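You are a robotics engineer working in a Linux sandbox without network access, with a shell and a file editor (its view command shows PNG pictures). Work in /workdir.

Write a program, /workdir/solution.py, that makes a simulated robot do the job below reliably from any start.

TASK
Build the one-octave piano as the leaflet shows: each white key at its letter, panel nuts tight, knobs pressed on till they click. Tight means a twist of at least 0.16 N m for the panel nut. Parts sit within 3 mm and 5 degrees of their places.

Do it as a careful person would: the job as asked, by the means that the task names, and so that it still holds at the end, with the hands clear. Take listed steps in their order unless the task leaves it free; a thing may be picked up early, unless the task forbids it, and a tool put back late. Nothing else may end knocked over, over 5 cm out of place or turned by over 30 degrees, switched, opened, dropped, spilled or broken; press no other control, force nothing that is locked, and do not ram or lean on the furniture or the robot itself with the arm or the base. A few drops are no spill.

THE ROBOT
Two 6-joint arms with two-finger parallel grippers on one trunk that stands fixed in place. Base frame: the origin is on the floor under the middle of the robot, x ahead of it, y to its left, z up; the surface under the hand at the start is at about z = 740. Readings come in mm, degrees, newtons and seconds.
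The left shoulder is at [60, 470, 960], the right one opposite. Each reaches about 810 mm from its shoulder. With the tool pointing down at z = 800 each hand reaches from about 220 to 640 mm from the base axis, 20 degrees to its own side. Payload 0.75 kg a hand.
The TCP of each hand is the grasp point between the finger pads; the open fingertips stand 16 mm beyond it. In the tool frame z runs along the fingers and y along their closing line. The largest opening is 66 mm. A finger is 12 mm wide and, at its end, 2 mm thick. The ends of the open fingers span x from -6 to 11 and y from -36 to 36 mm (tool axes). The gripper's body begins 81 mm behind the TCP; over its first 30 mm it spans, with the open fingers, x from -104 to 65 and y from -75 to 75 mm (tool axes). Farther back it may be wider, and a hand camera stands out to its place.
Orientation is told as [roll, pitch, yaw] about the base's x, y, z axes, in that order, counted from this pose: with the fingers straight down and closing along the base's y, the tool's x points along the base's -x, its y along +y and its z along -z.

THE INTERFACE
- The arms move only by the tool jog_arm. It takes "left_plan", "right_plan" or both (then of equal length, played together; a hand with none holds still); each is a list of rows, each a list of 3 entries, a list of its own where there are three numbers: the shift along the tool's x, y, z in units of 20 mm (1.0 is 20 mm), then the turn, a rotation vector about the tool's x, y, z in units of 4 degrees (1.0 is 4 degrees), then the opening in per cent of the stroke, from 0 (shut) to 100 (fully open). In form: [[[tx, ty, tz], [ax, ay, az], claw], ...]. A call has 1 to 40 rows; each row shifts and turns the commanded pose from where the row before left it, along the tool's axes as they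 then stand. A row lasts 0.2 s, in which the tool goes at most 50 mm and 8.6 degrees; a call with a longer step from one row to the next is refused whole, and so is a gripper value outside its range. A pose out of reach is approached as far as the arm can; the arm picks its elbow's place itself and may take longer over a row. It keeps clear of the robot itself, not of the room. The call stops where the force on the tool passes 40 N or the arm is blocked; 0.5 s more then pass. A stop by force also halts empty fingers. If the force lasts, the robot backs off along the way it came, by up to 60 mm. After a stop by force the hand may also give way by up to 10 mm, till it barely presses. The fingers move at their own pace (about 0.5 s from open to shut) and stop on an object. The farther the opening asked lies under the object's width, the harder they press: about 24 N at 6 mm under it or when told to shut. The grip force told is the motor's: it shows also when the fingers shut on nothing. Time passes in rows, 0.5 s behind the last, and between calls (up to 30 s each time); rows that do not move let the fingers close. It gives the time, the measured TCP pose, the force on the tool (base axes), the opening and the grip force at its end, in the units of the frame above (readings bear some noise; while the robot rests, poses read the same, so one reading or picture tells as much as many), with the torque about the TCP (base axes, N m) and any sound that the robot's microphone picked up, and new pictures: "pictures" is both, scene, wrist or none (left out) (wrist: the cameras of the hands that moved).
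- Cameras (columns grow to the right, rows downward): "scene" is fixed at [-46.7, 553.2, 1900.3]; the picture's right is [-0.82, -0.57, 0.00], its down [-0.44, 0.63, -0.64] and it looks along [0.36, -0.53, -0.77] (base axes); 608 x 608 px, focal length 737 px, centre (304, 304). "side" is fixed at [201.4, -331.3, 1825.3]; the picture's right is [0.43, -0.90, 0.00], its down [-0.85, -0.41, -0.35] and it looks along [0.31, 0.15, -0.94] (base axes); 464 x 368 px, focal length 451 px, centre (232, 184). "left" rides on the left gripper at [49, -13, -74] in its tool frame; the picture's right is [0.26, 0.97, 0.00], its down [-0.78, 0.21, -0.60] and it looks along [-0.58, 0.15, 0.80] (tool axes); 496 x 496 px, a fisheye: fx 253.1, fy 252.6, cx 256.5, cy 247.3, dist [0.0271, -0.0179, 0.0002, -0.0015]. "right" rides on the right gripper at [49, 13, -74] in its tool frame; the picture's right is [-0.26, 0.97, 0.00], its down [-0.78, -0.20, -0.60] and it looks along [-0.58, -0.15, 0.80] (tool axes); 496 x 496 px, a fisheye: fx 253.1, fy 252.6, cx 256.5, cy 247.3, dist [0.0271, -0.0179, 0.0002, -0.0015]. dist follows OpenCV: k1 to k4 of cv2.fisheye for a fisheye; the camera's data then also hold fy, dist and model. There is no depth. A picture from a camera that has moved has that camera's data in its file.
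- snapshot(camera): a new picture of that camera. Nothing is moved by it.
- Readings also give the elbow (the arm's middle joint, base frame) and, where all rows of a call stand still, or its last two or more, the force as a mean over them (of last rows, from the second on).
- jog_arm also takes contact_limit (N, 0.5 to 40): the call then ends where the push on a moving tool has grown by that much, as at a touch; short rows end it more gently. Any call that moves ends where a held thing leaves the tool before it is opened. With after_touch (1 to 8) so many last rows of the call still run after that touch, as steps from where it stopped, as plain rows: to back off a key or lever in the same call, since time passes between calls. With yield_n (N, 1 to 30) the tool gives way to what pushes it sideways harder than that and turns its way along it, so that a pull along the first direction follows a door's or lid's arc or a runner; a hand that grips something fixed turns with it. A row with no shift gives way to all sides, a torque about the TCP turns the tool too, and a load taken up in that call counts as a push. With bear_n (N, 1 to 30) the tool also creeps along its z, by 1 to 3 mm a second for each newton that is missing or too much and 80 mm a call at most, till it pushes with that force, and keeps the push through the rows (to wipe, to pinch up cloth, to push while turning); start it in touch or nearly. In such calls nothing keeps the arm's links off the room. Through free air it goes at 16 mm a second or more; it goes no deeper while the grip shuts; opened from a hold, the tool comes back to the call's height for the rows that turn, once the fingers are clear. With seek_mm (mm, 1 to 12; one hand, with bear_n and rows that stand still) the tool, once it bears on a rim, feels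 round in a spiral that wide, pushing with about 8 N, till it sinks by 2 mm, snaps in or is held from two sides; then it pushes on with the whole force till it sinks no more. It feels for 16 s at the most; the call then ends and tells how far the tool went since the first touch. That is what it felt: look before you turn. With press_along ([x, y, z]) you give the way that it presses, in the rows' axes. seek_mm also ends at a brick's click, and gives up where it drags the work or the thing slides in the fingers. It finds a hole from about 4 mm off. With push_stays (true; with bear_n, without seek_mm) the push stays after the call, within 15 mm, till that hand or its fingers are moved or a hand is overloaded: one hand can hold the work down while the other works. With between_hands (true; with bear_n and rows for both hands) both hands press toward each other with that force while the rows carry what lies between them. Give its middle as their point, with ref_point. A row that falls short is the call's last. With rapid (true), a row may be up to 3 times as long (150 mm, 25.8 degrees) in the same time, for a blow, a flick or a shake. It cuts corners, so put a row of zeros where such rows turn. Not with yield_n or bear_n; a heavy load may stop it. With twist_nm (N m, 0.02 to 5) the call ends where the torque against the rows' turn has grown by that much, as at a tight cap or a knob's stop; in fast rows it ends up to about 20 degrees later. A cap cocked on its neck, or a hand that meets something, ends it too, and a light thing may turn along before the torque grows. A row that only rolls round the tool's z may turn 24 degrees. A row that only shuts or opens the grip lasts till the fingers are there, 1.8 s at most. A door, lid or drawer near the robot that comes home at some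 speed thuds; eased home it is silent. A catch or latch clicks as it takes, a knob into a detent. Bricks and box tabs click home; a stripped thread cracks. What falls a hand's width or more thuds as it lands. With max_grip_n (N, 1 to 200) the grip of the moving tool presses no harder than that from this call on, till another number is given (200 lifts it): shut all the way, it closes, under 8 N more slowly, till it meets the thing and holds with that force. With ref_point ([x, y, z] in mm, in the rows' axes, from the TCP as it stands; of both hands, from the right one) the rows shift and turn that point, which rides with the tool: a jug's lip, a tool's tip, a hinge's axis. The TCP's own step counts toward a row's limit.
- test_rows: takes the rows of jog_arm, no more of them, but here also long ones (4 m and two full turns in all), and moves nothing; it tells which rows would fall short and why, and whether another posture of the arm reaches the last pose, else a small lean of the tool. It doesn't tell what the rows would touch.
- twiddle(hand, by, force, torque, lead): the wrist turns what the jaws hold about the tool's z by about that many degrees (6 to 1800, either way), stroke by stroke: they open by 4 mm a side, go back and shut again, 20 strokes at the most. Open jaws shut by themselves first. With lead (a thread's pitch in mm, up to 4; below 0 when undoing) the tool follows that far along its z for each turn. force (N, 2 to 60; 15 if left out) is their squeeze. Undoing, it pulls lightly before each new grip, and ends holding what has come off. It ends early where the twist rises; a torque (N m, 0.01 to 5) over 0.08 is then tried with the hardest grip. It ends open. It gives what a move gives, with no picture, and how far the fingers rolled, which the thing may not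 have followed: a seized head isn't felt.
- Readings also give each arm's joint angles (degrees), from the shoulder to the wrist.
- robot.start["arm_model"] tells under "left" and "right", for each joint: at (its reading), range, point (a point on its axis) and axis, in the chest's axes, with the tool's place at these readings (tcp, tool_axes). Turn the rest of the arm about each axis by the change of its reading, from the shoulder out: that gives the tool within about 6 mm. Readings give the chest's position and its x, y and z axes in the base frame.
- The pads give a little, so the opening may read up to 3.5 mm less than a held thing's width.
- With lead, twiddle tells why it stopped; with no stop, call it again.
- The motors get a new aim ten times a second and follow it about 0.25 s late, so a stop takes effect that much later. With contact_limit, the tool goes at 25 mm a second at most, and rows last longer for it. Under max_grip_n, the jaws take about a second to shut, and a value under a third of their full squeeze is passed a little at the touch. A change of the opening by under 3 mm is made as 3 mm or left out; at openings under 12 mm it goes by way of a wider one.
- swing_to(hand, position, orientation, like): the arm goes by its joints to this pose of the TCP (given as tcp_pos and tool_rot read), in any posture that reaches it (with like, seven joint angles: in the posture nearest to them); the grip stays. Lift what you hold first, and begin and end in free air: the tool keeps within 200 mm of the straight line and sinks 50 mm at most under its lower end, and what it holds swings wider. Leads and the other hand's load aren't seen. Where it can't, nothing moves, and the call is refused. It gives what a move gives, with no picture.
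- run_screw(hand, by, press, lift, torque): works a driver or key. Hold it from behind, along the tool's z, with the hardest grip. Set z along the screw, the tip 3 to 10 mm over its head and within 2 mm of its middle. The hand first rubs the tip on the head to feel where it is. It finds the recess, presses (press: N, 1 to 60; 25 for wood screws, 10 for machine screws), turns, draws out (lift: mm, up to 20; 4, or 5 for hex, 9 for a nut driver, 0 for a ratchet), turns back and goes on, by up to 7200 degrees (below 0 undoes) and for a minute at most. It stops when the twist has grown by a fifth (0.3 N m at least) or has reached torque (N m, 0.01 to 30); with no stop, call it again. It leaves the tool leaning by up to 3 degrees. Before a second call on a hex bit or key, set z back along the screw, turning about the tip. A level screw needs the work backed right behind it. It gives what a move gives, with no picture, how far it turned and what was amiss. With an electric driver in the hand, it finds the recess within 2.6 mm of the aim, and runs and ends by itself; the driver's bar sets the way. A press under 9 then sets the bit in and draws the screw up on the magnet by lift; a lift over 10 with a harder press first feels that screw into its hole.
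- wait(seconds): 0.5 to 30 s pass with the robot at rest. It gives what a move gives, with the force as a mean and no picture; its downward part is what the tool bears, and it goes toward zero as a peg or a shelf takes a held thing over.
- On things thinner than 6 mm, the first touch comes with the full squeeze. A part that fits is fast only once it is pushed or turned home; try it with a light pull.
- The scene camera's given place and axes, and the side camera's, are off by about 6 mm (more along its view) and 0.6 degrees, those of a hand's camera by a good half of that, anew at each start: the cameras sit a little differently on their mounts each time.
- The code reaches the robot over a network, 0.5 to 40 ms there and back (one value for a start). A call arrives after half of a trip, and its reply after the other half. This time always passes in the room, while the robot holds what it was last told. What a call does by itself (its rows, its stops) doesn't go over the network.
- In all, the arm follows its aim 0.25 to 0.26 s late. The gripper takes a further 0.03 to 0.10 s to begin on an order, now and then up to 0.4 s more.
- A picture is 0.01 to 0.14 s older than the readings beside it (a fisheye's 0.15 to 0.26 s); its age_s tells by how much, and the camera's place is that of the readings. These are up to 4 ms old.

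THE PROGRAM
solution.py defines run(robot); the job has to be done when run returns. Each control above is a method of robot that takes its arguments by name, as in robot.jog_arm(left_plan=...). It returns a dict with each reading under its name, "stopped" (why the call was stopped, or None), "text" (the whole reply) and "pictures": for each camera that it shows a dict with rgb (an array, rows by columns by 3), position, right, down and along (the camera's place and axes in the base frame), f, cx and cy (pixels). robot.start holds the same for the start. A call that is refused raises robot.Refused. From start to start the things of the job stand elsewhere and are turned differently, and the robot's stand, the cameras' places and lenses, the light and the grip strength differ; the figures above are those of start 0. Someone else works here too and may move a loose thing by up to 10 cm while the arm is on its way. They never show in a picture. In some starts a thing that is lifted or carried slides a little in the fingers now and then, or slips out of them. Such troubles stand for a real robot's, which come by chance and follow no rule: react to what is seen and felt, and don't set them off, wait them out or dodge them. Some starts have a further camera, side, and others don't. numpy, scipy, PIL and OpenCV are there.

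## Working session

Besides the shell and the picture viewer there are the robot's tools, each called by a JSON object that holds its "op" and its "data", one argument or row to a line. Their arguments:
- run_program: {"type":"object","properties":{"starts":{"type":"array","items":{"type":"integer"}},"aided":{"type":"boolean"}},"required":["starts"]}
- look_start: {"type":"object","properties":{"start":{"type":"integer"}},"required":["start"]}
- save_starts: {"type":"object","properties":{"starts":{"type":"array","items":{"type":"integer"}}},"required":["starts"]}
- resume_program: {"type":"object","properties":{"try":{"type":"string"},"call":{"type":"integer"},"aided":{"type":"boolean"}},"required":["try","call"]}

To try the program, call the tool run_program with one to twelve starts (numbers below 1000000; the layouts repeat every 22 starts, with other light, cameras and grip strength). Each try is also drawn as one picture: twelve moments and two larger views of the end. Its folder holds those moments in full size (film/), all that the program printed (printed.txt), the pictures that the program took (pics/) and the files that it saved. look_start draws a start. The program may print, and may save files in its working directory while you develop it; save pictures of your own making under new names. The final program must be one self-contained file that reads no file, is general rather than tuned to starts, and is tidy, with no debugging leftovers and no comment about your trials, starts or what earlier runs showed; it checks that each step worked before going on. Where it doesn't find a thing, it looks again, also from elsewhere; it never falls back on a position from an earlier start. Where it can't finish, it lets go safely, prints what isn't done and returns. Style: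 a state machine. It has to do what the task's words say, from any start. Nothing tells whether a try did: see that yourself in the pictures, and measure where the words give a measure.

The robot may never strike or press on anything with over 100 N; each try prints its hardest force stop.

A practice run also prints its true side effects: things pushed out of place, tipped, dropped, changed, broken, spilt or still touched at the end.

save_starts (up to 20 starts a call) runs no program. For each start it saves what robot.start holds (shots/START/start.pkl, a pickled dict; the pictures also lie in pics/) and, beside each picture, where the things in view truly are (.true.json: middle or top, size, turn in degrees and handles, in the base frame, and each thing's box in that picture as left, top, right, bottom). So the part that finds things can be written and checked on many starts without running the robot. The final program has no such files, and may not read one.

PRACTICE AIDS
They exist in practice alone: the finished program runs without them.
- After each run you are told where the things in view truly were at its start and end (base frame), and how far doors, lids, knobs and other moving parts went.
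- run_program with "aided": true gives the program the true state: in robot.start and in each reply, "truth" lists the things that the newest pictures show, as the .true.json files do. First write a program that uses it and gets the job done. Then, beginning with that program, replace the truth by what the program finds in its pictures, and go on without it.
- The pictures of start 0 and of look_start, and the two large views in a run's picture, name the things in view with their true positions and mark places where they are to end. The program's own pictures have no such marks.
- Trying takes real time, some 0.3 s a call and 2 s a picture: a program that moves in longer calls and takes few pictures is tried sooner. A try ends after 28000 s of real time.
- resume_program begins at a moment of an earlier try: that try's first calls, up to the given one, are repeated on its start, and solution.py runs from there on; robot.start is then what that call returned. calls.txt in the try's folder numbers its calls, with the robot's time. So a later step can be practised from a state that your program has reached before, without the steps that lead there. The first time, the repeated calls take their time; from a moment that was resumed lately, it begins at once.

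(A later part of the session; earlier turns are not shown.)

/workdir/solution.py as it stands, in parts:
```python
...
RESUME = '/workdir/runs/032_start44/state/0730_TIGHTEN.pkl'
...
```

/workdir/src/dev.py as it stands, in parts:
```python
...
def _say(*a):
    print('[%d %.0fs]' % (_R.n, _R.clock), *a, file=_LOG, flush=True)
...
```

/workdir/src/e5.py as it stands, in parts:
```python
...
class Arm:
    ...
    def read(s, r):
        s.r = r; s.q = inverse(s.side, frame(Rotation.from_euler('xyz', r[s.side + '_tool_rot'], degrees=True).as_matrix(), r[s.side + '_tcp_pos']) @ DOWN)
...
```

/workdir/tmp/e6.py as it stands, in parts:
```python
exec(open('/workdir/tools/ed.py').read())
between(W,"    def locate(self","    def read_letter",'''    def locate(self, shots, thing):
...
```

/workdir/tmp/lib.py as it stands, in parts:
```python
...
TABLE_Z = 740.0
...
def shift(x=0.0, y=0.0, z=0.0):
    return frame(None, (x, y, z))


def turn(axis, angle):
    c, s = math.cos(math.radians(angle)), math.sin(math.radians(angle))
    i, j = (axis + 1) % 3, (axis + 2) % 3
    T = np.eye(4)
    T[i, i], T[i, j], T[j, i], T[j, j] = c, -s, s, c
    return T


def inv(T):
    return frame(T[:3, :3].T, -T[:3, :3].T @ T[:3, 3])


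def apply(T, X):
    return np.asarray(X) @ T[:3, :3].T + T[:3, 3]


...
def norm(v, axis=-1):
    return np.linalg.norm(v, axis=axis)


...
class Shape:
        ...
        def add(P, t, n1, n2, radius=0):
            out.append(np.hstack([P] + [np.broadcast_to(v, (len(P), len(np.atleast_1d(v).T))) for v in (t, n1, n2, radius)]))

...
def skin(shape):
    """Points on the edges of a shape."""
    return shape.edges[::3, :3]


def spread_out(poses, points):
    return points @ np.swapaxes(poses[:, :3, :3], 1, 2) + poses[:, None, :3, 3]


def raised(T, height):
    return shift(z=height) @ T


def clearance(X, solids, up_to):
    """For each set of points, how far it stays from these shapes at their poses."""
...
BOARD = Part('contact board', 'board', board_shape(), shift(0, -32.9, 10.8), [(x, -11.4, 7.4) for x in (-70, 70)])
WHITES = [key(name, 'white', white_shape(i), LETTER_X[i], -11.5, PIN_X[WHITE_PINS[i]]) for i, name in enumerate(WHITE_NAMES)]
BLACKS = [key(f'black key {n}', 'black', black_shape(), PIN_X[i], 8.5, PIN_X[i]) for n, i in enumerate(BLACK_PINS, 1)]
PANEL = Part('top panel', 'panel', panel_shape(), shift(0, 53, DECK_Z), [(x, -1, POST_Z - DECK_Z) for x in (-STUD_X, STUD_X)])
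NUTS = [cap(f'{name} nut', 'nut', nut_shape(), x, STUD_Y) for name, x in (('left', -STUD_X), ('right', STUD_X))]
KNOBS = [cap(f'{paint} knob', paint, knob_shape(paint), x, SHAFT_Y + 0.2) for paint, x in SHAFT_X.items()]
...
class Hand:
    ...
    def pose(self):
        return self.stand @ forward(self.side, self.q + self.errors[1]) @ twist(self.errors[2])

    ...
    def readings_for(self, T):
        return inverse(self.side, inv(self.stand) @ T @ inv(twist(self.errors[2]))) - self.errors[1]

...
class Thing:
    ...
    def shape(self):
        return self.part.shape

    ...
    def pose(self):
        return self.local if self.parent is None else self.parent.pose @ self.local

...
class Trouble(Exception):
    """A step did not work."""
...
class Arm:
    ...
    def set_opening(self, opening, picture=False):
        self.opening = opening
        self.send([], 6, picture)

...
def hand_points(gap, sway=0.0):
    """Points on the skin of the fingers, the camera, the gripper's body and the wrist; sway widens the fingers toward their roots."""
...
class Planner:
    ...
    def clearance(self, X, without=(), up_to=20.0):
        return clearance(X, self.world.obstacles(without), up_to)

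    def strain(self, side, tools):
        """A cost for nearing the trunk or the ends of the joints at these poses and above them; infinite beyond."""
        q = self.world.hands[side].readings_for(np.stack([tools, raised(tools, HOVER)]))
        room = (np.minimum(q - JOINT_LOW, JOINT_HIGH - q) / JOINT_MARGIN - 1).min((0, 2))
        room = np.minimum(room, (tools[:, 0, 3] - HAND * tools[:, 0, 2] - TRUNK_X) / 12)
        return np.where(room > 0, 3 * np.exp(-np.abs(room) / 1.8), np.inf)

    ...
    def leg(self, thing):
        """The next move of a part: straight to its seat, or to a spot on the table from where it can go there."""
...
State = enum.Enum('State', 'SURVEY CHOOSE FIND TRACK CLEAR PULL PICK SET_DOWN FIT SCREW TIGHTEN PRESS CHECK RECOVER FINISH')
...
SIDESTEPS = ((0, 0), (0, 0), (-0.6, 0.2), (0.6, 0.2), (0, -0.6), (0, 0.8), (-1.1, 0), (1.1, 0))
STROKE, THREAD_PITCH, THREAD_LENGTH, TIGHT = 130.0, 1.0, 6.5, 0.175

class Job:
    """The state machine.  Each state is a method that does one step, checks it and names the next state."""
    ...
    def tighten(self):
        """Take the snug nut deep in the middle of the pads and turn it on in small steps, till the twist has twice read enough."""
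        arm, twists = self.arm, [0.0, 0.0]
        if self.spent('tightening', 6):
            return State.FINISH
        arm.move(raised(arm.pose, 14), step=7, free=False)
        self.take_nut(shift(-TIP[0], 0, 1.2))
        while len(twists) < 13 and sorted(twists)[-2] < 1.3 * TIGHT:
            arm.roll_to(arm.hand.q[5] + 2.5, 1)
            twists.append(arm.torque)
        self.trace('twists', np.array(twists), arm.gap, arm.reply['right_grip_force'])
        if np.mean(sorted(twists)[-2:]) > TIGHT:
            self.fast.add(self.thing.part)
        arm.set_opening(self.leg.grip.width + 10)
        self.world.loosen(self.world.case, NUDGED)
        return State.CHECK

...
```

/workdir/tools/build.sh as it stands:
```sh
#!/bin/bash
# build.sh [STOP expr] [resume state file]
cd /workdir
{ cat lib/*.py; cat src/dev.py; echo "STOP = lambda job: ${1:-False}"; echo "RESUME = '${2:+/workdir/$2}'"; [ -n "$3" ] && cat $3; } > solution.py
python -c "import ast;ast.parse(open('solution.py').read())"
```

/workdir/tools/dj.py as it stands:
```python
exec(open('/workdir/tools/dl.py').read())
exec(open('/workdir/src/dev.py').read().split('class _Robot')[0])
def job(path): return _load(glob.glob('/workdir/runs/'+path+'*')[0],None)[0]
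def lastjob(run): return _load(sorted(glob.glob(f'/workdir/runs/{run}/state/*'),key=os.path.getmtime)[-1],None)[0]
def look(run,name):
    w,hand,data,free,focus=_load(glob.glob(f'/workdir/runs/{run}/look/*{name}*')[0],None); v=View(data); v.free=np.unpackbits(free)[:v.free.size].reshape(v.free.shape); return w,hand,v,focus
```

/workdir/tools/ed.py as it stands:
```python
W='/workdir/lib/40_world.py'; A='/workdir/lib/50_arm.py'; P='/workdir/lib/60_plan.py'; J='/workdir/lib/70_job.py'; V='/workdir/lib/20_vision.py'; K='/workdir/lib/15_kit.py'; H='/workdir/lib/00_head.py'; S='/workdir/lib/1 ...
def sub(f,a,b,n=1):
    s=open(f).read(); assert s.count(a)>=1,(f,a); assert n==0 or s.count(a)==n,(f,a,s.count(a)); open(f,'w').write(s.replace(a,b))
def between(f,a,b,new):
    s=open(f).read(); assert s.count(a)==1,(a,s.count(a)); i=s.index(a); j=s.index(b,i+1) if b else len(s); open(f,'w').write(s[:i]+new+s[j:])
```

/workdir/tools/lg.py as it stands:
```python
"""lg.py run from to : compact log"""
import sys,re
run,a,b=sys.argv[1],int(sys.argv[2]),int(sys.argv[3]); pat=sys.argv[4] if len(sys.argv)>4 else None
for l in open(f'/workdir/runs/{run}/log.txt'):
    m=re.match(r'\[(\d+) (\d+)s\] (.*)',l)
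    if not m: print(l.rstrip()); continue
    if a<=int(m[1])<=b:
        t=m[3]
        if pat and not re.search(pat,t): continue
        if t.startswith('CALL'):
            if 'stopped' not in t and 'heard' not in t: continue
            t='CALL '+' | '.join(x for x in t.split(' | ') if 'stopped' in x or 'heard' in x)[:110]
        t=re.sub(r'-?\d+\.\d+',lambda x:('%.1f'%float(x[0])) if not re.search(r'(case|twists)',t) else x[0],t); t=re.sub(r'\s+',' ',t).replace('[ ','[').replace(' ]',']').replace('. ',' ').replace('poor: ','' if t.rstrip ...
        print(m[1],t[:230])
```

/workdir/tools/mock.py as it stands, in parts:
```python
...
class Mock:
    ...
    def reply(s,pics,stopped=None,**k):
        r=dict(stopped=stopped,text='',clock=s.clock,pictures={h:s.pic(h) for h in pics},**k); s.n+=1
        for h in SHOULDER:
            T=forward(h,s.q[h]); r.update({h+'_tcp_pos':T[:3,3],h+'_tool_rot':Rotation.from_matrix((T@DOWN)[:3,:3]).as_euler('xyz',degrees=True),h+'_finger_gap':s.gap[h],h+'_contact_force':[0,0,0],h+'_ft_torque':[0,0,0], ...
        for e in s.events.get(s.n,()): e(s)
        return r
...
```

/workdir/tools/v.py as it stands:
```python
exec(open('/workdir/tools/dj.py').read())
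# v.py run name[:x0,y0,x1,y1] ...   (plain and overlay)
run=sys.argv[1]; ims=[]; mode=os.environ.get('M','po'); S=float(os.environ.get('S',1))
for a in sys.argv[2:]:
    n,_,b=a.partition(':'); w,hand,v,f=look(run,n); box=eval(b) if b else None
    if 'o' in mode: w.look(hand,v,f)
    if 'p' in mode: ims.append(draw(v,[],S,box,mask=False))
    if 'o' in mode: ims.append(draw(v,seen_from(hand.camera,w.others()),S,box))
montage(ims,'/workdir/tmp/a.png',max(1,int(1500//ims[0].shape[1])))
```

```bash
cd /workdir; python - <<'E'
exec(open('/workdir/tools/ed.py').read())
sub(J,"while len(twists) < 13 and sorted(twists)[-2] < 1.3 * TIGHT:","while len(twists) < 26 and sorted(twists)[-2] < 1.25 * TIGHT:")
sub(J,"130.0, 1.0, 6.5, 0.175","130.0, 1.0, 6.5, 0.185")
E
cat > src/drop2.py <<'E'
_travel0 = Job.travel
def PREPARE(job):
    global _rng, _plan
    _rng = r = np.random.default_rng(int(abs(job.arms['left'].aim[0, 3]) * 1000) + 1)
    _plan = {WHITES[r.integers(8)], BLACKS[r.integers(5)], NUTS[r.integers(2)], KNOBS[r.integers(3)]}
    if r.random() < 0.25: _plan.add(BOARD)
    if r.random() < 0.25: _plan.add(PANEL)
    if RESUME: _plan = set()
    _say('PLAN', [p.name for p in _plan])
def _travel(job, goal, picture=False):
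    thing, arm, r = job.held, job.arm, _rng
    if thing and thing.part in _plan and not thing.tumbled and (job.state is State.FIT or r.random() < 0.5):
        part = thing.part; _plan.remove(part); way = (goal - arm.pose)[:3, 3] * (1, 1, 0); d = min(r.uniform(0, 140), norm(way))
        for tries in range(40):
            angle = r.choice((-1, 1)) * r.uniform(10, 50) * (0.3 if part in (BOARD, PANEL) else 1); S = shift(*(d * way / norm(way))); h = r.uniform(30, 50) + tries
            T = S @ raised(arm.pose, h) @ turn(1, angle) if part.shape.round else S @ raised(thing.pose, h) @ turn(1, angle) @ inv(thing.local)
            X = spread_out(T[None], np.vstack([hand_points(66.0), apply(thing.local, skin(part.shape))]))
            if np.isfinite(job.planner.strain(arm.side, T[None]))[0] and job.planner.clearance(X, [thing])[0] > 8 and X[..., 2].min() > TABLE_Z + 20: break
            d *= 0.97
        else:
            T = raised(arm.pose, 50); angle = 0
        _travel0(job, T)
        _say('DROP', part.name, arm.side, 'angle %.0f' % angle, thing.pose[:3, 3])
        arm.set_opening(66.0); arm.set_opening(0)
        raise Trouble('practice drop')
    return _travel0(job, goal, picture)
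Job.travel = _travel
E
tools/build.sh "_R.clock>4500" "" src/drop2.py; rm -rf runs/02[5-9]_start*/look runs/02[5-9]_start*/state; df -h /workdir | tail -1
```

```text
/dev/vda        252G   15G   68G  18% /
```

{"op": "run_program", "data": {
  "starts": [14,15,16,17,18,19,20,21,22,23,24,25]
}}

```text
start 14: the program ran to its end; ended at 1922 s after 960 calls; force stops 0; side effects: none; picture: runs/036_start14/film.png
truly, at the start (base frame, mm): piano case middle [565.0, -138.0, 773.0], turned -83.0 degrees; contact board middle [412.0, -101.0, 745.0], turned -97.0 degrees; white piano key middle [527.0, -361.0, 752.0], turned -95.0 degrees; white piano key middle [386.0, 28.0, 752.0], turned -89.0 degrees; white piano key middle [623.0, 147.0, 752.0], turned 93.0 degrees; white piano key middle [518.0, -298.0, 752.0], turned -84.0 degrees; white piano key middle [377.0, -376.0, 752.0], turned -91.0 degrees; white piano key middle [652.0, 278.0, 752.0], turned 162.0 degrees; white piano key middle [372.0, -290.0, 752.0], turned -94.0 degrees; wide piano key middle [531.0, 39.0, 752.0], turned -94.0 degrees; black piano key middle [642.0, 101.0, 752.0], turned 93.0 degrees; black piano key middle [489.0, 102.0, 752.0], turned -74.0 degrees; black piano key middle [470.0, -476.0, 752.0], turned 100.0 degrees; black piano key middle [475.0, 238.0, 752.0], turned -153.0 degrees; black piano key middle [646.0, -382.0, 752.0], turned 54.0 degrees; top panel middle [307.0, -134.0, 758.0], turned -78.0 degrees
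truly, at the end (base frame, mm): piano case middle [488.0, -203.0, 773.0], turned -89.0 degrees; contact board middle [456.0, -204.0, 755.0], turned -89.0 degrees; white piano key middle [475.0, -122.0, 772.0], turned -89.0 degrees; white piano key middle [475.0, -145.0, 772.0], turned -88.0 degrees; white piano key middle [476.0, -169.0, 772.0], turned -88.0 degrees; white piano key middle [476.0, -192.0, 772.0], turned -88.0 degrees; white piano key middle [477.0, -216.0, 772.0], turned -88.0 degrees; white piano key middle [478.0, -240.0, 772.0], turned -88.0 degrees; white piano key middle [478.0, -263.0, 772.0], turned -88.0 degrees; wide piano key middle [479.0, -286.0, 772.0], turned -89.0 degrees; black piano key middle [498.0, -253.0, 772.0], turned -89.0 degrees; black piano key middle [498.0, -227.0, 772.0], turned -89.0 degrees; black piano key middle [496.0, -159.0, 772.0], turned -88.0 degrees; black piano key middle [497.0, -200.0, 772.0], turned -89.0 degrees; black piano key middle [495.0, -130.0, 772.0], turned -89.0 degrees; top panel middle [540.0, -203.0, 790.0], turned -89.0 degrees
key G: practice drop
black key 3: practice drop
top panel: the fingers did not get down round the case
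left nut: the fingers shut to 0.0 mm
left nut: the fingers did not get down round the left nut
left nut: the fingers did not get down round the left nut
left nut: the fingers did not get down round the left nut
left nut: the fingers did not get down round the left nut
left nut: the fingers did not get down round the left nut
left nut: the fingers did not get down round the left nut
left nut: the fingers did not get down round the left nut
left nut: the fingers did not get down round the left nut
Not done: left nut, right nut, red knob, yellow knob, green knob

start 15: the program ran to its end; ended at 409 s after 174 calls; force stops 0; side effects: none; picture: runs/036_start15/film.png
truly, at the start (base frame, mm): piano case middle [609.0, -145.0, 773.0], turned -98.0 degrees; contact board middle [460.0, -193.0, 745.0], turned -95.0 degrees; white piano key middle [664.0, -408.0, 752.0], turned -99.0 degrees; white piano key middle [435.0, 32.0, 752.0], turned 90.0 degrees; white piano key middle [587.0, 129.0, 752.0], turned -93.0 degrees; white piano key middle [612.0, -318.0, 752.0], turned -75.0 degrees; white piano key middle [429.0, -370.0, 752.0], turned 86.0 degrees; white piano key middle [583.0, 224.0, 752.0], turned 112.0 degrees; white piano key middle [423.0, -315.0, 752.0], turned -90.0 degrees; wide piano key middle [636.0, 34.0, 752.0], turned -91.0 degrees; black piano key middle [642.0, 86.0, 752.0], turned -94.0 degrees; black piano key middle [434.0, 85.0, 752.0], turned -103.0 degrees; black piano key middle [668.0, -476.0, 752.0], turned 53.0 degrees; black piano key middle [453.0, 196.0, 752.0], turned -9.0 degrees; black piano key middle [553.0, -549.0, 752.0], turned 159.0 degrees; top panel middle [365.0, -159.0, 758.0], turned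 -87.0 degrees
truly, at the end (base frame, mm): piano case middle [501.0, -178.0, 773.0], turned -84.0 degrees; contact board middle [470.0, -182.0, 755.0], turned -84.0 degrees; white piano key middle [569.0, -375.0, 748.0], turned 97.0 degrees; white piano key middle [435.0, 32.0, 752.0], turned 90.0 degrees; white piano key middle [587.0, 129.0, 752.0], turned -93.0 degrees; white piano key middle [614.0, -322.0, 752.0], turned -71.0 degrees; white piano key middle [429.0, -370.0, 752.0], turned 86.0 degrees; white piano key middle [583.0, 224.0, 752.0], turned 112.0 degrees; white piano key middle [423.0, -315.0, 752.0], turned -90.0 degrees; wide piano key middle [636.0, 34.0, 752.0], turned -91.0 degrees; black piano key middle [642.0, 86.0, 752.0], turned -94.0 degrees; black piano key middle [434.0, 85.0, 752.0], turned -103.0 degrees; black piano key middle [668.0, -476.0, 752.0], turned 53.0 degrees; black piano key middle [453.0, 196.0, 752.0], turned -9.0 degrees; black piano key middle [553.0, -549.0, 752.0], turned 159.0 degrees; top panel middle [365.0, -159.0, 758.0], turned -87.0 degrees
key C: the right arm was stopped (stopped in row 12 (right hand): the held thing left the tool; the commanded pose is now the measured one)
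key C: it did not get down to the table
key C: it did not get down to the table
key C: it did not get down to the table
key C: it did not get down to the table
key C: it did not get down to the table
key C: it did not get down to the table
key C: it did not get down to the table
key C: it did not get down to the table
it did not get down to the table
Not done: key C, key D, key E, key F, key G, key A, key B, wide key C, black key 1, black key 2, black key 3, black key 4, black key 5, top panel, left nut, right nut, red knob, yellow knob, green knob

start 16: the program ran to its end; ended at 2657 s after 1156 calls; force stops 0; side effects: none; picture: runs/036_start16/film.png
truly, at the start (base frame, mm): piano case middle [557.0, -187.0, 773.0], turned -102.0 degrees; contact board middle [390.0, -192.0, 745.0], turned 85.0 degrees; white piano key middle [592.0, -420.0, 752.0], turned -104.0 degrees; white piano key middle [351.0, -21.0, 752.0], turned -83.0 degrees; white piano key middle [595.0, 127.0, 752.0], turned 120.0 degrees; white piano key middle [564.0, -355.0, 752.0], turned -94.0 degrees; white piano key middle [432.0, -430.0, 752.0], turned -86.0 degrees; white piano key middle [546.0, 209.0, 752.0], turned -81.0 degrees; white piano key middle [331.0, -350.0, 752.0], turned -96.0 degrees; wide piano key middle [567.0, -19.0, 752.0], turned -96.0 degrees; black piano key middle [602.0, 41.0, 752.0], turned -89.0 degrees; black piano key middle [370.0, 39.0, 752.0], turned -104.0 degrees; black piano key middle [550.0, -506.0, 752.0], turned -108.0 degrees; black piano key middle [345.0, 101.0, 752.0], turned -67.0 degrees; black piano key middle [649.0, -594.0, 752.0], turned -132.0 degrees; top panel middle [315.0, -196.0, 758.0], turned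 -90.0 degrees
truly, at the end (base frame, mm): piano case middle [466.0, -238.0, 773.0], turned -104.0 degrees; contact board middle [435.0, -229.0, 755.0], turned -104.0 degrees; white piano key middle [476.0, -155.0, 772.0], turned -104.0 degrees; white piano key middle [470.0, -177.0, 772.0], turned -104.0 degrees; white piano key middle [464.0, -200.0, 772.0], turned -104.0 degrees; white piano key middle [458.0, -223.0, 772.0], turned -105.0 degrees; white piano key middle [453.0, -246.0, 772.0], turned -104.0 degrees; white piano key middle [447.0, -269.0, 772.0], turned -104.0 degrees; white piano key middle [441.0, -292.0, 772.0], turned -104.0 degrees; wide piano key middle [436.0, -315.0, 772.0], turned -104.0 degrees; black piano key middle [463.0, -288.0, 772.0], turned -104.0 degrees; black piano key middle [486.0, -196.0, 772.0], turned -104.0 degrees; black piano key middle [493.0, -168.0, 772.0], turned -104.0 degrees; black piano key middle [470.0, -262.0, 772.0], turned -104.0 degrees; black piano key middle [476.0, -236.0, 772.0], turned -104.0 degrees; top panel middle [519.0, -250.0, 790.0], turned -104.0 degrees
key G: practice drop
black key 4: practice drop
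left nut: practice drop
yellow knob: practice drop
The piano is built.

start 17: the program ran to its end; ended at 2683 s after 1136 calls; force stops 0; side effects: none; picture: runs/036_start17/film.png
truly, at the start (base frame, mm): piano case middle [610.0, -117.0, 773.0], turned 86.0 degrees; contact board middle [455.0, -136.0, 745.0], turned 99.0 degrees; white piano key middle [585.0, -368.0, 752.0], turned -83.0 degrees; white piano key middle [429.0, 43.0, 752.0], turned -90.0 degrees; white piano key middle [587.0, 165.0, 752.0], turned -65.0 degrees; white piano key middle [590.0, -311.0, 752.0], turned 91.0 degrees; white piano key middle [411.0, -375.0, 752.0], turned -100.0 degrees; white piano key middle [677.0, 274.0, 752.0], turned -115.0 degrees; white piano key middle [415.0, -304.0, 752.0], turned -99.0 degrees; wide piano key middle [624.0, 44.0, 752.0], turned -85.0 degrees; black piano key middle [633.0, 92.0, 752.0], turned -85.0 degrees; black piano key middle [438.0, 94.0, 752.0], turned -93.0 degrees; black piano key middle [598.0, -421.0, 752.0], turned -106.0 degrees; black piano key middle [445.0, 184.0, 752.0], turned -99.0 degrees; black piano key middle [535.0, -543.0, 752.0], turned 18.0 degrees; top panel middle [349.0, -130.0, 758.0], turned -90.0 degrees
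truly, at the end (base frame, mm): piano case middle [495.0, -171.0, 773.0], turned 98.0 degrees; contact board middle [528.0, -167.0, 755.0], turned 98.0 degrees; white piano key middle [518.0, -251.0, 772.0], turned 99.0 degrees; white piano key middle [515.0, -228.0, 772.0], turned 99.0 degrees; white piano key middle [511.0, -205.0, 772.0], turned 98.0 degrees; white piano key middle [508.0, -182.0, 772.0], turned 98.0 degrees; white piano key middle [504.0, -158.0, 772.0], turned 98.0 degrees; white piano key middle [501.0, -134.0, 772.0], turned 99.0 degrees; white piano key middle [498.0, -111.0, 772.0], turned 99.0 degrees; wide piano key middle [494.0, -88.0, 772.0], turned 99.0 degrees; black piano key middle [479.0, -123.0, 772.0], turned 99.0 degrees; black piano key middle [482.0, -149.0, 772.0], turned 99.0 degrees; black piano key middle [493.0, -216.0, 772.0], turned 99.0 degrees; black piano key middle [487.0, -176.0, 772.0], turned 98.0 degrees; black piano key middle [497.0, -245.0, 772.0], turned 99.0 degrees; top panel middle [442.0, -179.0, 790.0], turned 98.0 degrees
key D: practice drop
black key 3: practice drop
left nut: practice drop
red knob: practice drop
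The piano is built.

start 18: the program ran to its end; ended at 2549 s after 1151 calls; force stops 0; side effects: none; picture: runs/036_start18/film.png
truly, at the start (base frame, mm): piano case middle [593.0, -129.0, 773.0], turned 82.0 degrees; contact board middle [456.0, -150.0, 745.0], turned -91.0 degrees; white piano key middle [623.0, -377.0, 752.0], turned -88.0 degrees; white piano key middle [431.0, 52.0, 752.0], turned -88.0 degrees; white piano key middle [612.0, 149.0, 752.0], turned -99.0 degrees; white piano key middle [600.0, -309.0, 752.0], turned -76.0 degrees; white piano key middle [428.0, -398.0, 752.0], turned -103.0 degrees; white piano key middle [726.0, 245.0, 752.0], turned 178.0 degrees; white piano key middle [408.0, -311.0, 752.0], turned -92.0 degrees; wide piano key middle [610.0, 30.0, 752.0], turned -94.0 degrees; black piano key middle [580.0, 93.0, 752.0], turned -107.0 degrees; black piano key middle [405.0, 97.0, 752.0], turned -90.0 degrees; black piano key middle [610.0, -444.0, 752.0], turned -104.0 degrees; black piano key middle [479.0, 140.0, 752.0], turned -83.0 degrees; black piano key middle [523.0, -550.0, 752.0], turned 69.0 degrees; top panel middle [371.0, -151.0, 758.0], turned -98.0 degrees
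truly, at the end (base frame, mm): piano case middle [515.0, -250.0, 773.0], turned 85.0 degrees; contact board middle [548.0, -253.0, 755.0], turned 85.0 degrees; white piano key middle [519.0, -333.0, 772.0], turned 86.0 degrees; white piano key middle [521.0, -310.0, 772.0], turned 85.0 degrees; white piano key middle [524.0, -286.0, 772.0], turned 86.0 degrees; white piano key middle [525.0, -263.0, 772.0], turned 85.0 degrees; white piano key middle [528.0, -240.0, 772.0], turned 85.0 degrees; white piano key middle [529.0, -216.0, 772.0], turned 86.0 degrees; white piano key middle [532.0, -192.0, 772.0], turned 85.0 degrees; wide piano key middle [533.0, -169.0, 772.0], turned 85.0 degrees; black piano key middle [511.0, -199.0, 772.0], turned 85.0 degrees; black piano key middle [506.0, -253.0, 772.0], turned 86.0 degrees; black piano key middle [500.0, -322.0, 772.0], turned 86.0 degrees; black piano key middle [508.0, -226.0, 772.0], turned 85.0 degrees; black piano key middle [502.0, -295.0, 772.0], turned 85.0 degrees; top panel middle [463.0, -246.0, 790.0], turned 85.0 degrees
key D: practice drop
black key 3: practice drop
left nut: practice drop
red knob: practice drop
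The piano is built.

start 19: the program ran to its end; ended at 2774 s after 1193 calls; force stops 0; side effects: none; picture: runs/036_start19/film.png
truly, at the start (base frame, mm): piano case middle [600.0, -135.0, 773.0], turned -96.0 degrees; contact board middle [461.0, -180.0, 745.0], turned -87.0 degrees; white piano key middle [609.0, -366.0, 752.0], turned -92.0 degrees; white piano key middle [381.0, 9.0, 752.0], turned -99.0 degrees; white piano key middle [589.0, 159.0, 752.0], turned -87.0 degrees; white piano key middle [594.0, -302.0, 752.0], turned -92.0 degrees; white piano key middle [406.0, -362.0, 752.0], turned -100.0 degrees; white piano key middle [530.0, 260.0, 752.0], turned 33.0 degrees; white piano key middle [379.0, -308.0, 752.0], turned -87.0 degrees; wide piano key middle [604.0, 36.0, 752.0], turned -96.0 degrees; black piano key middle [627.0, 77.0, 752.0], turned -89.0 degrees; black piano key middle [443.0, 64.0, 752.0], turned -76.0 degrees; black piano key middle [589.0, -413.0, 752.0], turned -78.0 degrees; black piano key middle [392.0, 131.0, 752.0], turned -80.0 degrees; black piano key middle [750.0, -422.0, 752.0], turned 79.0 degrees; top panel middle [349.0, -158.0, 758.0], turned -94.0 degrees
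truly, at the end (base frame, mm): piano case middle [464.0, -242.0, 773.0], turned -101.0 degrees; contact board middle [433.0, -235.0, 755.0], turned -101.0 degrees; white piano key middle [469.0, -158.0, 772.0], turned -102.0 degrees; white piano key middle [465.0, -182.0, 772.0], turned -102.0 degrees; white piano key middle [460.0, -205.0, 772.0], turned -102.0 degrees; white piano key middle [455.0, -228.0, 772.0], turned -102.0 degrees; white piano key middle [451.0, -251.0, 772.0], turned -102.0 degrees; white piano key middle [446.0, -274.0, 772.0], turned -102.0 degrees; white piano key middle [442.0, -297.0, 772.0], turned -102.0 degrees; wide piano key middle [437.0, -320.0, 772.0], turned -102.0 degrees; black piano key middle [463.0, -293.0, 772.0], turned -102.0 degrees; black piano key middle [482.0, -200.0, 772.0], turned -102.0 degrees; black piano key middle [487.0, -172.0, 772.0], turned -102.0 degrees; black piano key middle [474.0, -241.0, 772.0], turned -102.0 degrees; black piano key middle [469.0, -267.0, 772.0], turned -102.0 degrees; top panel middle [516.0, -253.0, 790.0], turned -102.0 degrees
key B: practice drop
black key 1: practice drop
left nut: the right arm was stopped (stopped in row 6 (right hand): the held thing left the tool; the commanded pose is now the measured one)
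right nut: practice drop
yellow knob: practice drop
The piano is built.

start 20: the program ran to its end; ended at 2360 s after 1051 calls; force stops 0; side effects: none; picture: runs/036_start20/film.png
truly, at the start (base frame, mm): piano case middle [552.0, -115.0, 773.0], turned -88.0 degrees; contact board middle [402.0, -91.0, 745.0], turned -88.0 degrees; white piano key middle [601.0, -369.0, 752.0], turned -95.0 degrees; white piano key middle [337.0, 44.0, 752.0], turned -89.0 degrees; white piano key middle [531.0, 194.0, 752.0], turned 78.0 degrees; white piano key middle [644.0, -300.0, 752.0], turned 87.0 degrees; white piano key middle [374.0, -376.0, 752.0], turned -79.0 degrees; white piano key middle [511.0, 282.0, 752.0], turned -53.0 degrees; white piano key middle [445.0, -312.0, 752.0], turned -99.0 degrees; wide piano key middle [519.0, 45.0, 752.0], turned -89.0 degrees; black piano key middle [498.0, 110.0, 752.0], turned -76.0 degrees; black piano key middle [355.0, 101.0, 752.0], turned -98.0 degrees; black piano key middle [537.0, -451.0, 752.0], turned -121.0 degrees; black piano key middle [367.0, 152.0, 752.0], turned -70.0 degrees; black piano key middle [630.0, -559.0, 752.0], turned -29.0 degrees; top panel middle [308.0, -115.0, 758.0], turned -92.0 degrees
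truly, at the end (base frame, mm): piano case middle [428.0, -184.0, 773.0], turned -103.0 degrees; contact board middle [397.0, -176.0, 755.0], turned -103.0 degrees; white piano key middle [436.0, -101.0, 772.0], turned -103.0 degrees; white piano key middle [431.0, -124.0, 772.0], turned -103.0 degrees; white piano key middle [426.0, -147.0, 772.0], turned -103.0 degrees; white piano key middle [421.0, -170.0, 772.0], turned -103.0 degrees; white piano key middle [415.0, -193.0, 772.0], turned -103.0 degrees; white piano key middle [410.0, -216.0, 772.0], turned -103.0 degrees; white piano key middle [405.0, -239.0, 772.0], turned -103.0 degrees; wide piano key middle [399.0, -262.0, 772.0], turned -103.0 degrees; black piano key middle [432.0, -209.0, 772.0], turned -103.0 degrees; black piano key middle [438.0, -183.0, 772.0], turned -103.0 degrees; black piano key middle [453.0, -114.0, 772.0], turned -103.0 degrees; black piano key middle [447.0, -142.0, 772.0], turned -103.0 degrees; black piano key middle [426.0, -235.0, 772.0], turned -103.0 degrees; top panel middle [481.0, -196.0, 790.0], turned -103.0 degrees
key C: practice drop
black key 3: practice drop
right nut: practice drop
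red knob: practice drop
The piano is built.

start 21: the program ran to its end; ended at 411 s after 115 calls; force stops 0; side effects: none; picture: runs/036_start21/film.png
truly, at the start (base frame, mm): piano case middle [558.0, -128.0, 773.0], turned -82.0 degrees; contact board middle [402.0, -105.0, 745.0], turned -89.0 degrees; white piano key middle [558.0, -358.0, 752.0], turned -87.0 degrees; white piano key middle [365.0, 34.0, 752.0], turned -92.0 degrees; white piano key middle [531.0, 124.0, 752.0], turned -88.0 degrees; white piano key middle [543.0, -297.0, 752.0], turned -78.0 degrees; white piano key middle [373.0, -367.0, 752.0], turned -89.0 degrees; white piano key middle [705.0, 118.0, 752.0], turned 108.0 degrees; white piano key middle [390.0, -301.0, 752.0], turned 92.0 degrees; wide piano key middle [584.0, 44.0, 752.0], turned -93.0 degrees; black piano key middle [555.0, 82.0, 752.0], turned -90.0 degrees; black piano key middle [316.0, 73.0, 752.0], turned -90.0 degrees; black piano key middle [559.0, -462.0, 752.0], turned -63.0 degrees; black piano key middle [367.0, 171.0, 752.0], turned 2.0 degrees; black piano key middle [419.0, -525.0, 752.0], turned 84.0 degrees; top panel middle [316.0, -124.0, 758.0], turned -93.0 degrees
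truly, at the end (base frame, mm): piano case middle [558.0, -128.0, 773.0], turned -82.0 degrees; contact board middle [521.0, -134.0, 760.0], turned -86.0 degrees; white piano key middle [558.0, -358.0, 752.0], turned -87.0 degrees; white piano key middle [365.0, 34.0, 752.0], turned -92.0 degrees; white piano key middle [531.0, 124.0, 752.0], turned -88.0 degrees; white piano key middle [543.0, -297.0, 752.0], turned -78.0 degrees; white piano key middle [373.0, -367.0, 752.0], turned -89.0 degrees; white piano key middle [705.0, 118.0, 752.0], turned 108.0 degrees; white piano key middle [390.0, -301.0, 752.0], turned 92.0 degrees; wide piano key middle [584.0, 44.0, 752.0], turned -93.0 degrees; black piano key middle [555.0, 82.0, 752.0], turned -90.0 degrees; black piano key middle [316.0, 73.0, 752.0], turned -90.0 degrees; black piano key middle [559.0, -462.0, 752.0], turned -63.0 degrees; black piano key middle [367.0, 171.0, 752.0], turned 2.0 degrees; black piano key middle [419.0, -525.0, 752.0], turned 84.0 degrees; top panel middle [316.0, -124.0, 758.0], turned -93.0 degrees
contact board: practice drop
Not done: contact board, key C, key D, key E, key F, key G, key A, key B, wide key C, black key 1, black key 2, black key 3, black key 4, black key 5, top panel, left nut, right nut, red knob, yellow knob, green knob

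start 22: the program ran to its end; ended at 2787 s after 1192 calls; force stops 0; side effects: none; picture: runs/036_start22/film.png
truly, at the start (base frame, mm): piano case middle [590.0, -127.0, 773.0], turned -92.0 degrees; contact board middle [455.0, -93.0, 745.0], turned -88.0 degrees; white piano key middle [570.0, -360.0, 752.0], turned -91.0 degrees; white piano key middle [406.0, 41.0, 752.0], turned -84.0 degrees; white piano key middle [626.0, 176.0, 752.0], turned -120.0 degrees; white piano key middle [608.0, -298.0, 752.0], turned -82.0 degrees; white piano key middle [425.0, -395.0, 752.0], turned -93.0 degrees; white piano key middle [631.0, 254.0, 752.0], turned -90.0 degrees; white piano key middle [404.0, -297.0, 752.0], turned 77.0 degrees; wide piano key middle [585.0, 40.0, 752.0], turned -98.0 degrees; black piano key middle [621.0, 91.0, 752.0], turned -88.0 degrees; black piano key middle [476.0, 97.0, 752.0], turned -98.0 degrees; black piano key middle [707.0, -426.0, 752.0], turned -55.0 degrees; black piano key middle [503.0, 217.0, 752.0], turned -72.0 degrees; black piano key middle [686.0, -522.0, 752.0], turned -10.0 degrees; top panel middle [366.0, -127.0, 758.0], turned -95.0 degrees
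truly, at the end (base frame, mm): piano case middle [471.0, -242.0, 773.0], turned -102.0 degrees; contact board middle [440.0, -235.0, 755.0], turned -102.0 degrees; white piano key middle [477.0, -158.0, 772.0], turned -103.0 degrees; white piano key middle [473.0, -182.0, 772.0], turned -103.0 degrees; white piano key middle [468.0, -205.0, 772.0], turned -103.0 degrees; white piano key middle [463.0, -228.0, 772.0], turned -102.0 degrees; white piano key middle [458.0, -251.0, 772.0], turned -102.0 degrees; white piano key middle [454.0, -274.0, 772.0], turned -102.0 degrees; white piano key middle [449.0, -297.0, 772.0], turned -102.0 degrees; wide piano key middle [443.0, -320.0, 772.0], turned -102.0 degrees; black piano key middle [469.0, -293.0, 772.0], turned -102.0 degrees; black piano key middle [481.0, -240.0, 772.0], turned -102.0 degrees; black piano key middle [495.0, -172.0, 772.0], turned -102.0 degrees; black piano key middle [490.0, -200.0, 772.0], turned -102.0 degrees; black piano key middle [475.0, -266.0, 772.0], turned -102.0 degrees; top panel middle [523.0, -252.0, 790.0], turned -102.0 degrees
contact board: the right arm was stopped (stopped in row 5 (right hand): the held thing left the tool; the commanded pose is now the measured one)
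key G: practice drop
black key 1: practice drop
top panel: practice drop
right nut: practice drop
red knob: practice drop
The piano is built.

start 23: the program ran to its end; ended at 933 s after 382 calls; force stops 0; side effects: none; picture: runs/036_start23/film.png
truly, at the start (base frame, mm): piano case middle [523.0, -177.0, 773.0], turned -94.0 degrees; contact board middle [383.0, -210.0, 745.0], turned -90.0 degrees; white piano key middle [542.0, -436.0, 752.0], turned -77.0 degrees; white piano key middle [380.0, 1.0, 752.0], turned -91.0 degrees; white piano key middle [508.0, 126.0, 752.0], turned 155.0 degrees; white piano key middle [556.0, -348.0, 752.0], turned -87.0 degrees; white piano key middle [380.0, -415.0, 752.0], turned -87.0 degrees; white piano key middle [626.0, 218.0, 752.0], turned 113.0 degrees; white piano key middle [330.0, -353.0, 752.0], turned -90.0 degrees; wide piano key middle [562.0, -17.0, 752.0], turned -90.0 degrees; black piano key middle [633.0, 68.0, 752.0], turned -179.0 degrees; black piano key middle [343.0, -62.0, 752.0], turned -93.0 degrees; black piano key middle [531.0, -517.0, 752.0], turned 106.0 degrees; black piano key middle [384.0, 85.0, 752.0], turned -68.0 degrees; black piano key middle [453.0, -565.0, 752.0], turned -2.0 degrees; top panel middle [298.0, -206.0, 758.0], turned -86.0 degrees
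truly, at the end (base frame, mm): piano case middle [471.0, -201.0, 773.0], turned -84.0 degrees; contact board middle [438.0, -204.0, 755.0], turned -84.0 degrees; white piano key middle [451.0, -120.0, 772.0], turned -84.0 degrees; white piano key middle [453.0, -144.0, 772.0], turned -84.0 degrees; white piano key middle [456.0, -166.0, 772.0], turned -84.0 degrees; white piano key middle [459.0, -191.0, 772.0], turned -84.0 degrees; white piano key middle [460.0, -214.0, 772.0], turned -84.0 degrees; white piano key middle [463.0, -238.0, 772.0], turned -84.0 degrees; white piano key middle [465.0, -260.0, 772.0], turned -84.0 degrees; wide piano key middle [467.0, -285.0, 772.0], turned -84.0 degrees; black piano key middle [633.0, 68.0, 752.0], turned -179.0 degrees; black piano key middle [449.0, -91.0, 774.0], turned 95.0 degrees; black piano key middle [531.0, -517.0, 752.0], turned 106.0 degrees; black piano key middle [384.0, 85.0, 752.0], turned -68.0 degrees; black piano key middle [453.0, -565.0, 752.0], turned -2.0 degrees; top panel middle [298.0, -206.0, 758.0], turned -86.0 degrees
key A: practice drop
black key 1: practice drop
Not done: black key 1, black key 2, black key 3, black key 4, black key 5, top panel, left nut, right nut, red knob, yellow knob, green knob

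start 24: the program ran to its end; ended at 2745 s after 1136 calls; force stops 0; side effects: none; picture: runs/036_start24/film.png
truly, at the start (base frame, mm): piano case middle [572.0, -159.0, 773.0], turned -87.0 degrees; contact board middle [395.0, -126.0, 745.0], turned -93.0 degrees; white piano key middle [565.0, -371.0, 752.0], turned -87.0 degrees; white piano key middle [369.0, 26.0, 752.0], turned -95.0 degrees; white piano key middle [533.0, 146.0, 752.0], turned -79.0 degrees; white piano key middle [551.0, -320.0, 752.0], turned -97.0 degrees; white piano key middle [392.0, -362.0, 752.0], turned -88.0 degrees; white piano key middle [743.0, 247.0, 752.0], turned -30.0 degrees; white piano key middle [351.0, -293.0, 752.0], turned -102.0 degrees; wide piano key middle [514.0, 16.0, 752.0], turned -115.0 degrees; black piano key middle [674.0, 77.0, 752.0], turned -65.0 degrees; black piano key middle [381.0, 73.0, 752.0], turned -84.0 degrees; black piano key middle [589.0, -412.0, 752.0], turned -84.0 degrees; black piano key middle [409.0, 185.0, 752.0], turned -162.0 degrees; black piano key middle [674.0, -550.0, 752.0], turned -43.0 degrees; top panel middle [303.0, -132.0, 758.0], turned -92.0 degrees
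truly, at the end (base frame, mm): piano case middle [476.0, -235.0, 773.0], turned -87.0 degrees; contact board middle [444.0, -237.0, 755.0], turned -87.0 degrees; white piano key middle [461.0, -154.0, 772.0], turned -88.0 degrees; white piano key middle [463.0, -177.0, 772.0], turned -88.0 degrees; white piano key middle [464.0, -200.0, 772.0], turned -87.0 degrees; white piano key middle [465.0, -224.0, 772.0], turned -88.0 degrees; white piano key middle [466.0, -247.0, 772.0], turned -88.0 degrees; white piano key middle [467.0, -271.0, 772.0], turned -88.0 degrees; white piano key middle [468.0, -294.0, 772.0], turned -88.0 degrees; wide piano key middle [469.0, -318.0, 772.0], turned -88.0 degrees; black piano key middle [487.0, -258.0, 772.0], turned -87.0 degrees; black piano key middle [483.0, -190.0, 772.0], turned -88.0 degrees; black piano key middle [482.0, -162.0, 772.0], turned -88.0 degrees; black piano key middle [485.0, -231.0, 772.0], turned -88.0 degrees; black piano key middle [488.0, -285.0, 772.0], turned -88.0 degrees; top panel middle [530.0, -233.0, 790.0], turned -87.0 degrees
key D: practice drop
black key 3: practice drop
left nut: practice drop
red knob: practice drop
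The piano is built.

start 25: the program ran to its end; ended at 487 s after 138 calls; force stops 0; side effects: none; picture: runs/036_start25/film.png
truly, at the start (base frame, mm): piano case middle [636.0, -152.0, 773.0], turned -93.0 degrees; contact board middle [482.0, -124.0, 745.0], turned -96.0 degrees; white piano key middle [599.0, -367.0, 752.0], turned -96.0 degrees; white piano key middle [400.0, 27.0, 752.0], turned -109.0 degrees; white piano key middle [622.0, 164.0, 752.0], turned -97.0 degrees; white piano key middle [582.0, -314.0, 752.0], turned -93.0 degrees; white piano key middle [432.0, -369.0, 752.0], turned -95.0 degrees; white piano key middle [744.0, 245.0, 752.0], turned -20.0 degrees; white piano key middle [418.0, -321.0, 752.0], turned -87.0 degrees; wide piano key middle [616.0, 39.0, 752.0], turned -85.0 degrees; black piano key middle [592.0, 100.0, 752.0], turned -77.0 degrees; black piano key middle [480.0, 109.0, 752.0], turned -90.0 degrees; black piano key middle [719.0, -436.0, 752.0], turned 125.0 degrees; black piano key middle [449.0, 175.0, 752.0], turned -112.0 degrees; black piano key middle [601.0, -562.0, 752.0], turned 62.0 degrees; top panel middle [359.0, -169.0, 758.0], turned -94.0 degrees
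truly, at the end (base frame, mm): piano case middle [602.0, -169.0, 773.0], turned -90.0 degrees; contact board middle [516.0, -145.0, 767.0], turned -103.0 degrees; white piano key middle [599.0, -367.0, 752.0], turned -96.0 degrees; white piano key middle [400.0, 27.0, 752.0], turned -109.0 degrees; white piano key middle [622.0, 164.0, 752.0], turned -97.0 degrees; white piano key middle [582.0, -314.0, 752.0], turned -93.0 degrees; white piano key middle [432.0, -369.0, 752.0], turned -95.0 degrees; white piano key middle [744.0, 245.0, 752.0], turned -20.0 degrees; white piano key middle [418.0, -321.0, 752.0], turned -87.0 degrees; wide piano key middle [616.0, 39.0, 752.0], turned -85.0 degrees; black piano key middle [592.0, 100.0, 752.0], turned -77.0 degrees; black piano key middle [480.0, 109.0, 752.0], turned -90.0 degrees; black piano key middle [719.0, -436.0, 752.0], turned 125.0 degrees; black piano key middle [449.0, 175.0, 752.0], turned -112.0 degrees; black piano key middle [601.0, -562.0, 752.0], turned 62.0 degrees; top panel middle [359.0, -169.0, 758.0], turned -94.0 degrees
contact board: practice drop
Not done: contact board, key C, key D, key E, key F, key G, key A, key B, wide key C, black key 1, black key 2, black key 3, black key 4, black key 5, top panel, left nut, right nut, red knob, yellow knob, green knob
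```

```bash
cd /workdir; python tools/st.py 036 | sed 's/real.*:://; s/practice drop/D/g; s/snap//g' | cut -c1-420; python tools/lg.py 036_start15 85 125 | cut -c1-200
```

```text
start14 960/1922s   board pull C D > E F G {209 D} TRACK211 G > A B > W pull > b1*2 b2 > b2 > b3 {522 D} TRACK524 > TRACK544 > TRACK564 b3 > [613 -black key 5] b4 FIND637 > [661 -black key 5] FIND661 b5 pull {704 fingers did not get down round case} pull panel leftN {791 fingers shut to 0.0 mm} [793 -case -contact board -key C -key F -key G -key B -key D -key E -key A -wide key C -black key 4 -black key 2 -black key 
start15 174/409s   board pull pull C {97 (held thing left tool} TRACK99 > {116 it did not get down to table} > {124 it did not get down to table} > {130 it did not get down to table} > {136 it did not get down to table} > {142 it did not get down to table} > {148 it did not get down to table} > {154 it did not get down to table} > {160 it did not get down to table}
start16 1156/2657s   board pull C D > E F G {210 D} TRACK212 G > A B > W b1 b2 b3 b4 {450 D} TRACK452 > TRACK482 > TRACK500 b4 > b5 pull pull panel leftN {643 D} TRACK645 > TRACK674 > TRACK697 leftN tw0.29 rightN tw0.24 > red*7  yellow {998 D} TRACK1000 > TRACK1023 > TRACK1046 > TRACK1071 yellow  > green 
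start17 1136/2683s   pull board pull C [114 -key D] FIND114 D {125 D} TRACK127 > TRACK151 D > E F G > A B pull > W b1*4 b2 > b3 {527 D} TRACK529 > TRACK551 b3*2 > b4 > b5 panel leftN {717 D} TRACK719 > TRACK743 > TRACK768 leftN tw0.32 rightN tw0.24 red {975 D} TRACK977 > TRACK1006 > TRACK1029 red  yellow  > green 
start18 1151/2549s   pull pull CLEAR pull CLEAR > CLEAR > pull pull CLEAR pull pull CLEAR pull board C [209 -right nut] > {228 D} TRACK230 D > E pull F G > A B > W b1*2 b2 > {558 D} TRACK560 > TRACK582 b3 > b4 b4 b4*2 > b5 panel leftN {795 D} TRACK797 leftN tw0.25 rightN tw0.23 red {1002 D} TRACK1004 red  yellow*2  > green*6 
start19 1193/2774s   board pull pull C D > E F G*4 > A B {305 D} TRACK307 B > W pull b1 {401 D} TRACK403 > TRACK422 > TRACK441 b1 b2 > b3 > b4 > b5 pull panel leftN {670 (held thing left tool} TRACK672 > TRACK694 > TRACK718 leftN tw0.28 rightN {839 D} TRACK841 > TRACK864 > TRACK886 rightN tw0.29 red*5  yellow {1066 D} TRACK1068 > TRACK1090 > TRACK1112 yellow  > green 
start20 1051/2360s   board pull pull C {97 D} TRACK99 C D*2 > E F G > A B > W*2 b1 > b2 > b3 {486 D} TRACK488 > TRACK514 b3 > b4 FIND594 b5 pull pull CLEAR panel leftN tw0.25 rightN {787 D} TRACK789 > TRACK811 rightN tw0.24 red {923 D} TRACK925 > TRACK947 red  yellow  > green 
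start21 115/411s   board {49 D} TRACK51
start22 1192/2787s   board {47 (held thing left tool} TRACK49 board pull pull C D > E > F G {272 D} TRACK274 G > A B > W*2 pull b1 {445 D} TRACK447 > TRACK464 > TRACK483 b1 > b2 > b3 > b4 > b5 pull CLEAR panel {713 D} TRACK715 CLEAR panel leftN tw0.25 rightN {864 D} TRACK866 > TRACK888 > TRACK912 rightN tw0.25 red {1047 D} TRACK1049 > TRACK1071 > TRACK1093 red  yellow  > green 
start23 382/933s   board pull C D > E F G > A {250 D} TRACK252 A B > W b1 {366 D} TRACK368 CLEAR CLEAR CLEAR CLEAR
start24 1136/2745s   board pull [75 -green knob] C D {110 D} TRACK112 > TRACK135 D > E F G > A B > W b1 b2 > b3 {452 D} TRACK454 > TRACK474 > TRACK494 b3 [525 -black key 4] > b4 FIND569 > b5 pull pull CLEAR panel leftN {684 D} TRACK686 > TRACK713 > TRACK735 leftN tw0.27 > rightN tw0.25 red {961 D} TRACK963 [973 -red knob] FIND973 TRACK973 [982 -red knob] FIND982 TRACK982 > TRACK1006 > TRACK1031 red  yellow  > green 
start25 138/487s   pull board {64 D} TRACK66
89 look 0089_031 r 0.3s jump 0.2 case 0.63/869 case 0.63/869 
89 PICK key C right tip [-4.7 3 8.3] lean 15 head -90 span 13 open 25 
90 look 0090_032 r 0.5s jump 1.0 case 0.00/0 key C 0.85/126 
94  down [-0.0 -0.0 0.5]
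96 FIT key C 
97 CALL stopped in row 12 (right hand): the held thing left the tool; the commanded pose is now the measured one
97  TROUBLE the right arm was stopped (stopped in row 12 (right hand): the held thing left the tool; the commanded pose is now the measured one)
97 RECOVER key C 
99 look 0099_033 r 0.3s jump 0.3 case 0.67/405 
99 TRACK key C 
102 look 0102_034 r 0.2s jump 0.6 case 0.70/777 
103 look 0103_035 r 1.0s jump 0.6 case 0.54/683 
104 look 0104_036 r 0.2s jump 0.3 case 0.54/521 
104  located 1.6 (array([595.0, -319.6, 764.9]), 177.2, 81.9)
104 PICK key C right tip [-4.7 12 9.5] lean -0 head -90 span 13 open 25 [565 -375.]
105 look 0105_037 r 0.6s jump 0.6 case 0.64/161 key C 0.87/111 
109  down [0.5 -0.0 0.3]
111 SET_DOWN key C 
112 look 0112_038 r 0.4s jump 0.4 case 0.41/14 key C 0.71/70 
112  in hand [-0.4 -0.0 -0.3 -0.0 0.3 0.1] to seat [284.5 57.9 29.7 -4.7 135.4 2.1]
116  TROUBLE it did not get down to the table
116 RECOVER key C 
117 look 0117_039 r 0.1s jump 0.2 case 0.25/22 key C 0.70/71 
117  in hand [-0.4 -0.0 -0.3 -0.0 0.2 0.2] to seat [260.6 56.5 22.9 -9.1 134.7 1.5]
117 SET_DOWN key C 
120 look 0120_040 r 0.1s jump 0.3 case 0.35/9 key C 0.72/70 
120  in hand [-0.4 -0.0 -0.2 -0.0 0.2 0.2] to seat [285.9 58.2 28.3 -5.0 135.1 1.7]
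124  TROUBLE it did not get down to the table
124 RECOVER key C 
125 look 0125_041 r 0.1s jump 0.4 case 0.24/23 key C 0.72/70 
125  in hand [-0.4 -0.0 -0.2 -0.0 0.3 0.2] to seat [260.4 55.9 22.5 -7.8 134.8 1.8]
125 SET_DOWN key C 
```

```bash
cd /workdir; cat tools/mv.py | head -20; python - <<'E'
exec(open('/workdir/tools/dj.py').read())
j=job('036_start15/state/0116_RECOVER'); t=j.thing; arm=j.arm
print(j.leg.spot, t.pose, arm.pose, arm.hand.q, arm.reply['right_contact_force'],sep='\n')
print('goal',j.leg.spot@inv(t.local), arm.hand.readings_for(j.leg.spot@inv(t.local)))
for m in pickle.load(open('/workdir/runs/036_start15/moves.pkl','rb')):
    if 111<=m[0]<=117: print(m[0],'q',m[5],'target',m[6],'F',m[10])
E
M=po S=1.4 python tools/v.py 036_start15 0112_ 0117_
```

```text
exec(open('/workdir/tools/dj.py').read())
run,a,b=sys.argv[1],int(sys.argv[2]),int(sys.argv[3])
for n,clock,side,q0,aims,q,target,sag,fr,state,F,gap in pickle.load(open(f'/workdir/runs/{run}/moves.pkl','rb')):
    if a<=n<=b: print(n,state,len(aims),'q',q.round(1),'aim-q',(aims[-1]-q).round(2),'short',None if target is None else (target-q).round(2),'sag',sag[:3].round(2),fr[:3].round(2),F)
[[  -0.12    0.98    0.12  565.  ]
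 [   0.7     0.17   -0.7  -375.  ]
 [  -0.71    0.     -0.71  758.3 ]
 [   0.      0.      0.      1.  ]]
[[  -0.17    0.98    0.14  565.8 ]
 [   0.69    0.22   -0.69 -364.76]
 [  -0.71   -0.02   -0.71  770.36]
 [   0.      0.      0.      1.  ]]
[[  -0.97   -0.17    0.14  580.54]
 [  -0.22    0.69   -0.69 -360.33]
 [   0.02   -0.71   -0.71  777.76]
 [   0.      0.      0.      1.  ]]
[ 28.02  58.67  60.95 -46.59  77.61  30.27]
[-18.8, -4.6, 19.5]
goal [[  -0.98   -0.13    0.13  579.77]
 [  -0.18    0.7    -0.7  -371.28]
 [  -0.     -0.71   -0.71  766.03]
 [   0.      0.      0.      1.  ]] [ 26.93  59.64  61.47 -46.66  76.73  33.23]
111 q [17.13 55.62 54.78 -6.12 67.47 25.73] target [17.11 55.2  54.97 -6.27 67.44 25.82] F [4.4, 1.0, -4.2]
112 q [ 26.85  55.88  62.15 -45.82  78.89  31.33] target [ 26.91  55.87  62.37 -46.27  78.84  31.33] F [-3.7, -1.7, 1.3]
113 q [ 27.51  56.32  64.22 -47.8   76.37  34.19] target [ 27.35  56.53  64.15 -48.09  76.58  35.  ] F [1.4, 2.5, 6.1]
114 q [ 27.66  57.05  63.14 -47.47  76.77  32.62] target [ 27.18  57.87  63.1  -47.52  76.54  34.37] F [-13.1, -4.9, 12.6]
115 q [ 27.85  57.98  61.88 -46.84  77.1   30.8 ] target [ 27.01  59.    62.05 -46.94  76.67  33.6 ] F [-18.1, -3.9, 18.1]
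116 q [ 28.02  58.67  60.95 -46.59  77.61  30.27] target [ 26.93  59.71  61.45 -46.66  76.7   33.26] F [-18.8, -4.6, 19.5]
117 q [ 29.55  57.97  59.66 -45.64  80.37  29.58] target [ 29.81  57.54  59.46 -45.64  80.58  29.6 ] F [-0.4, 0.1, -3.9]
```

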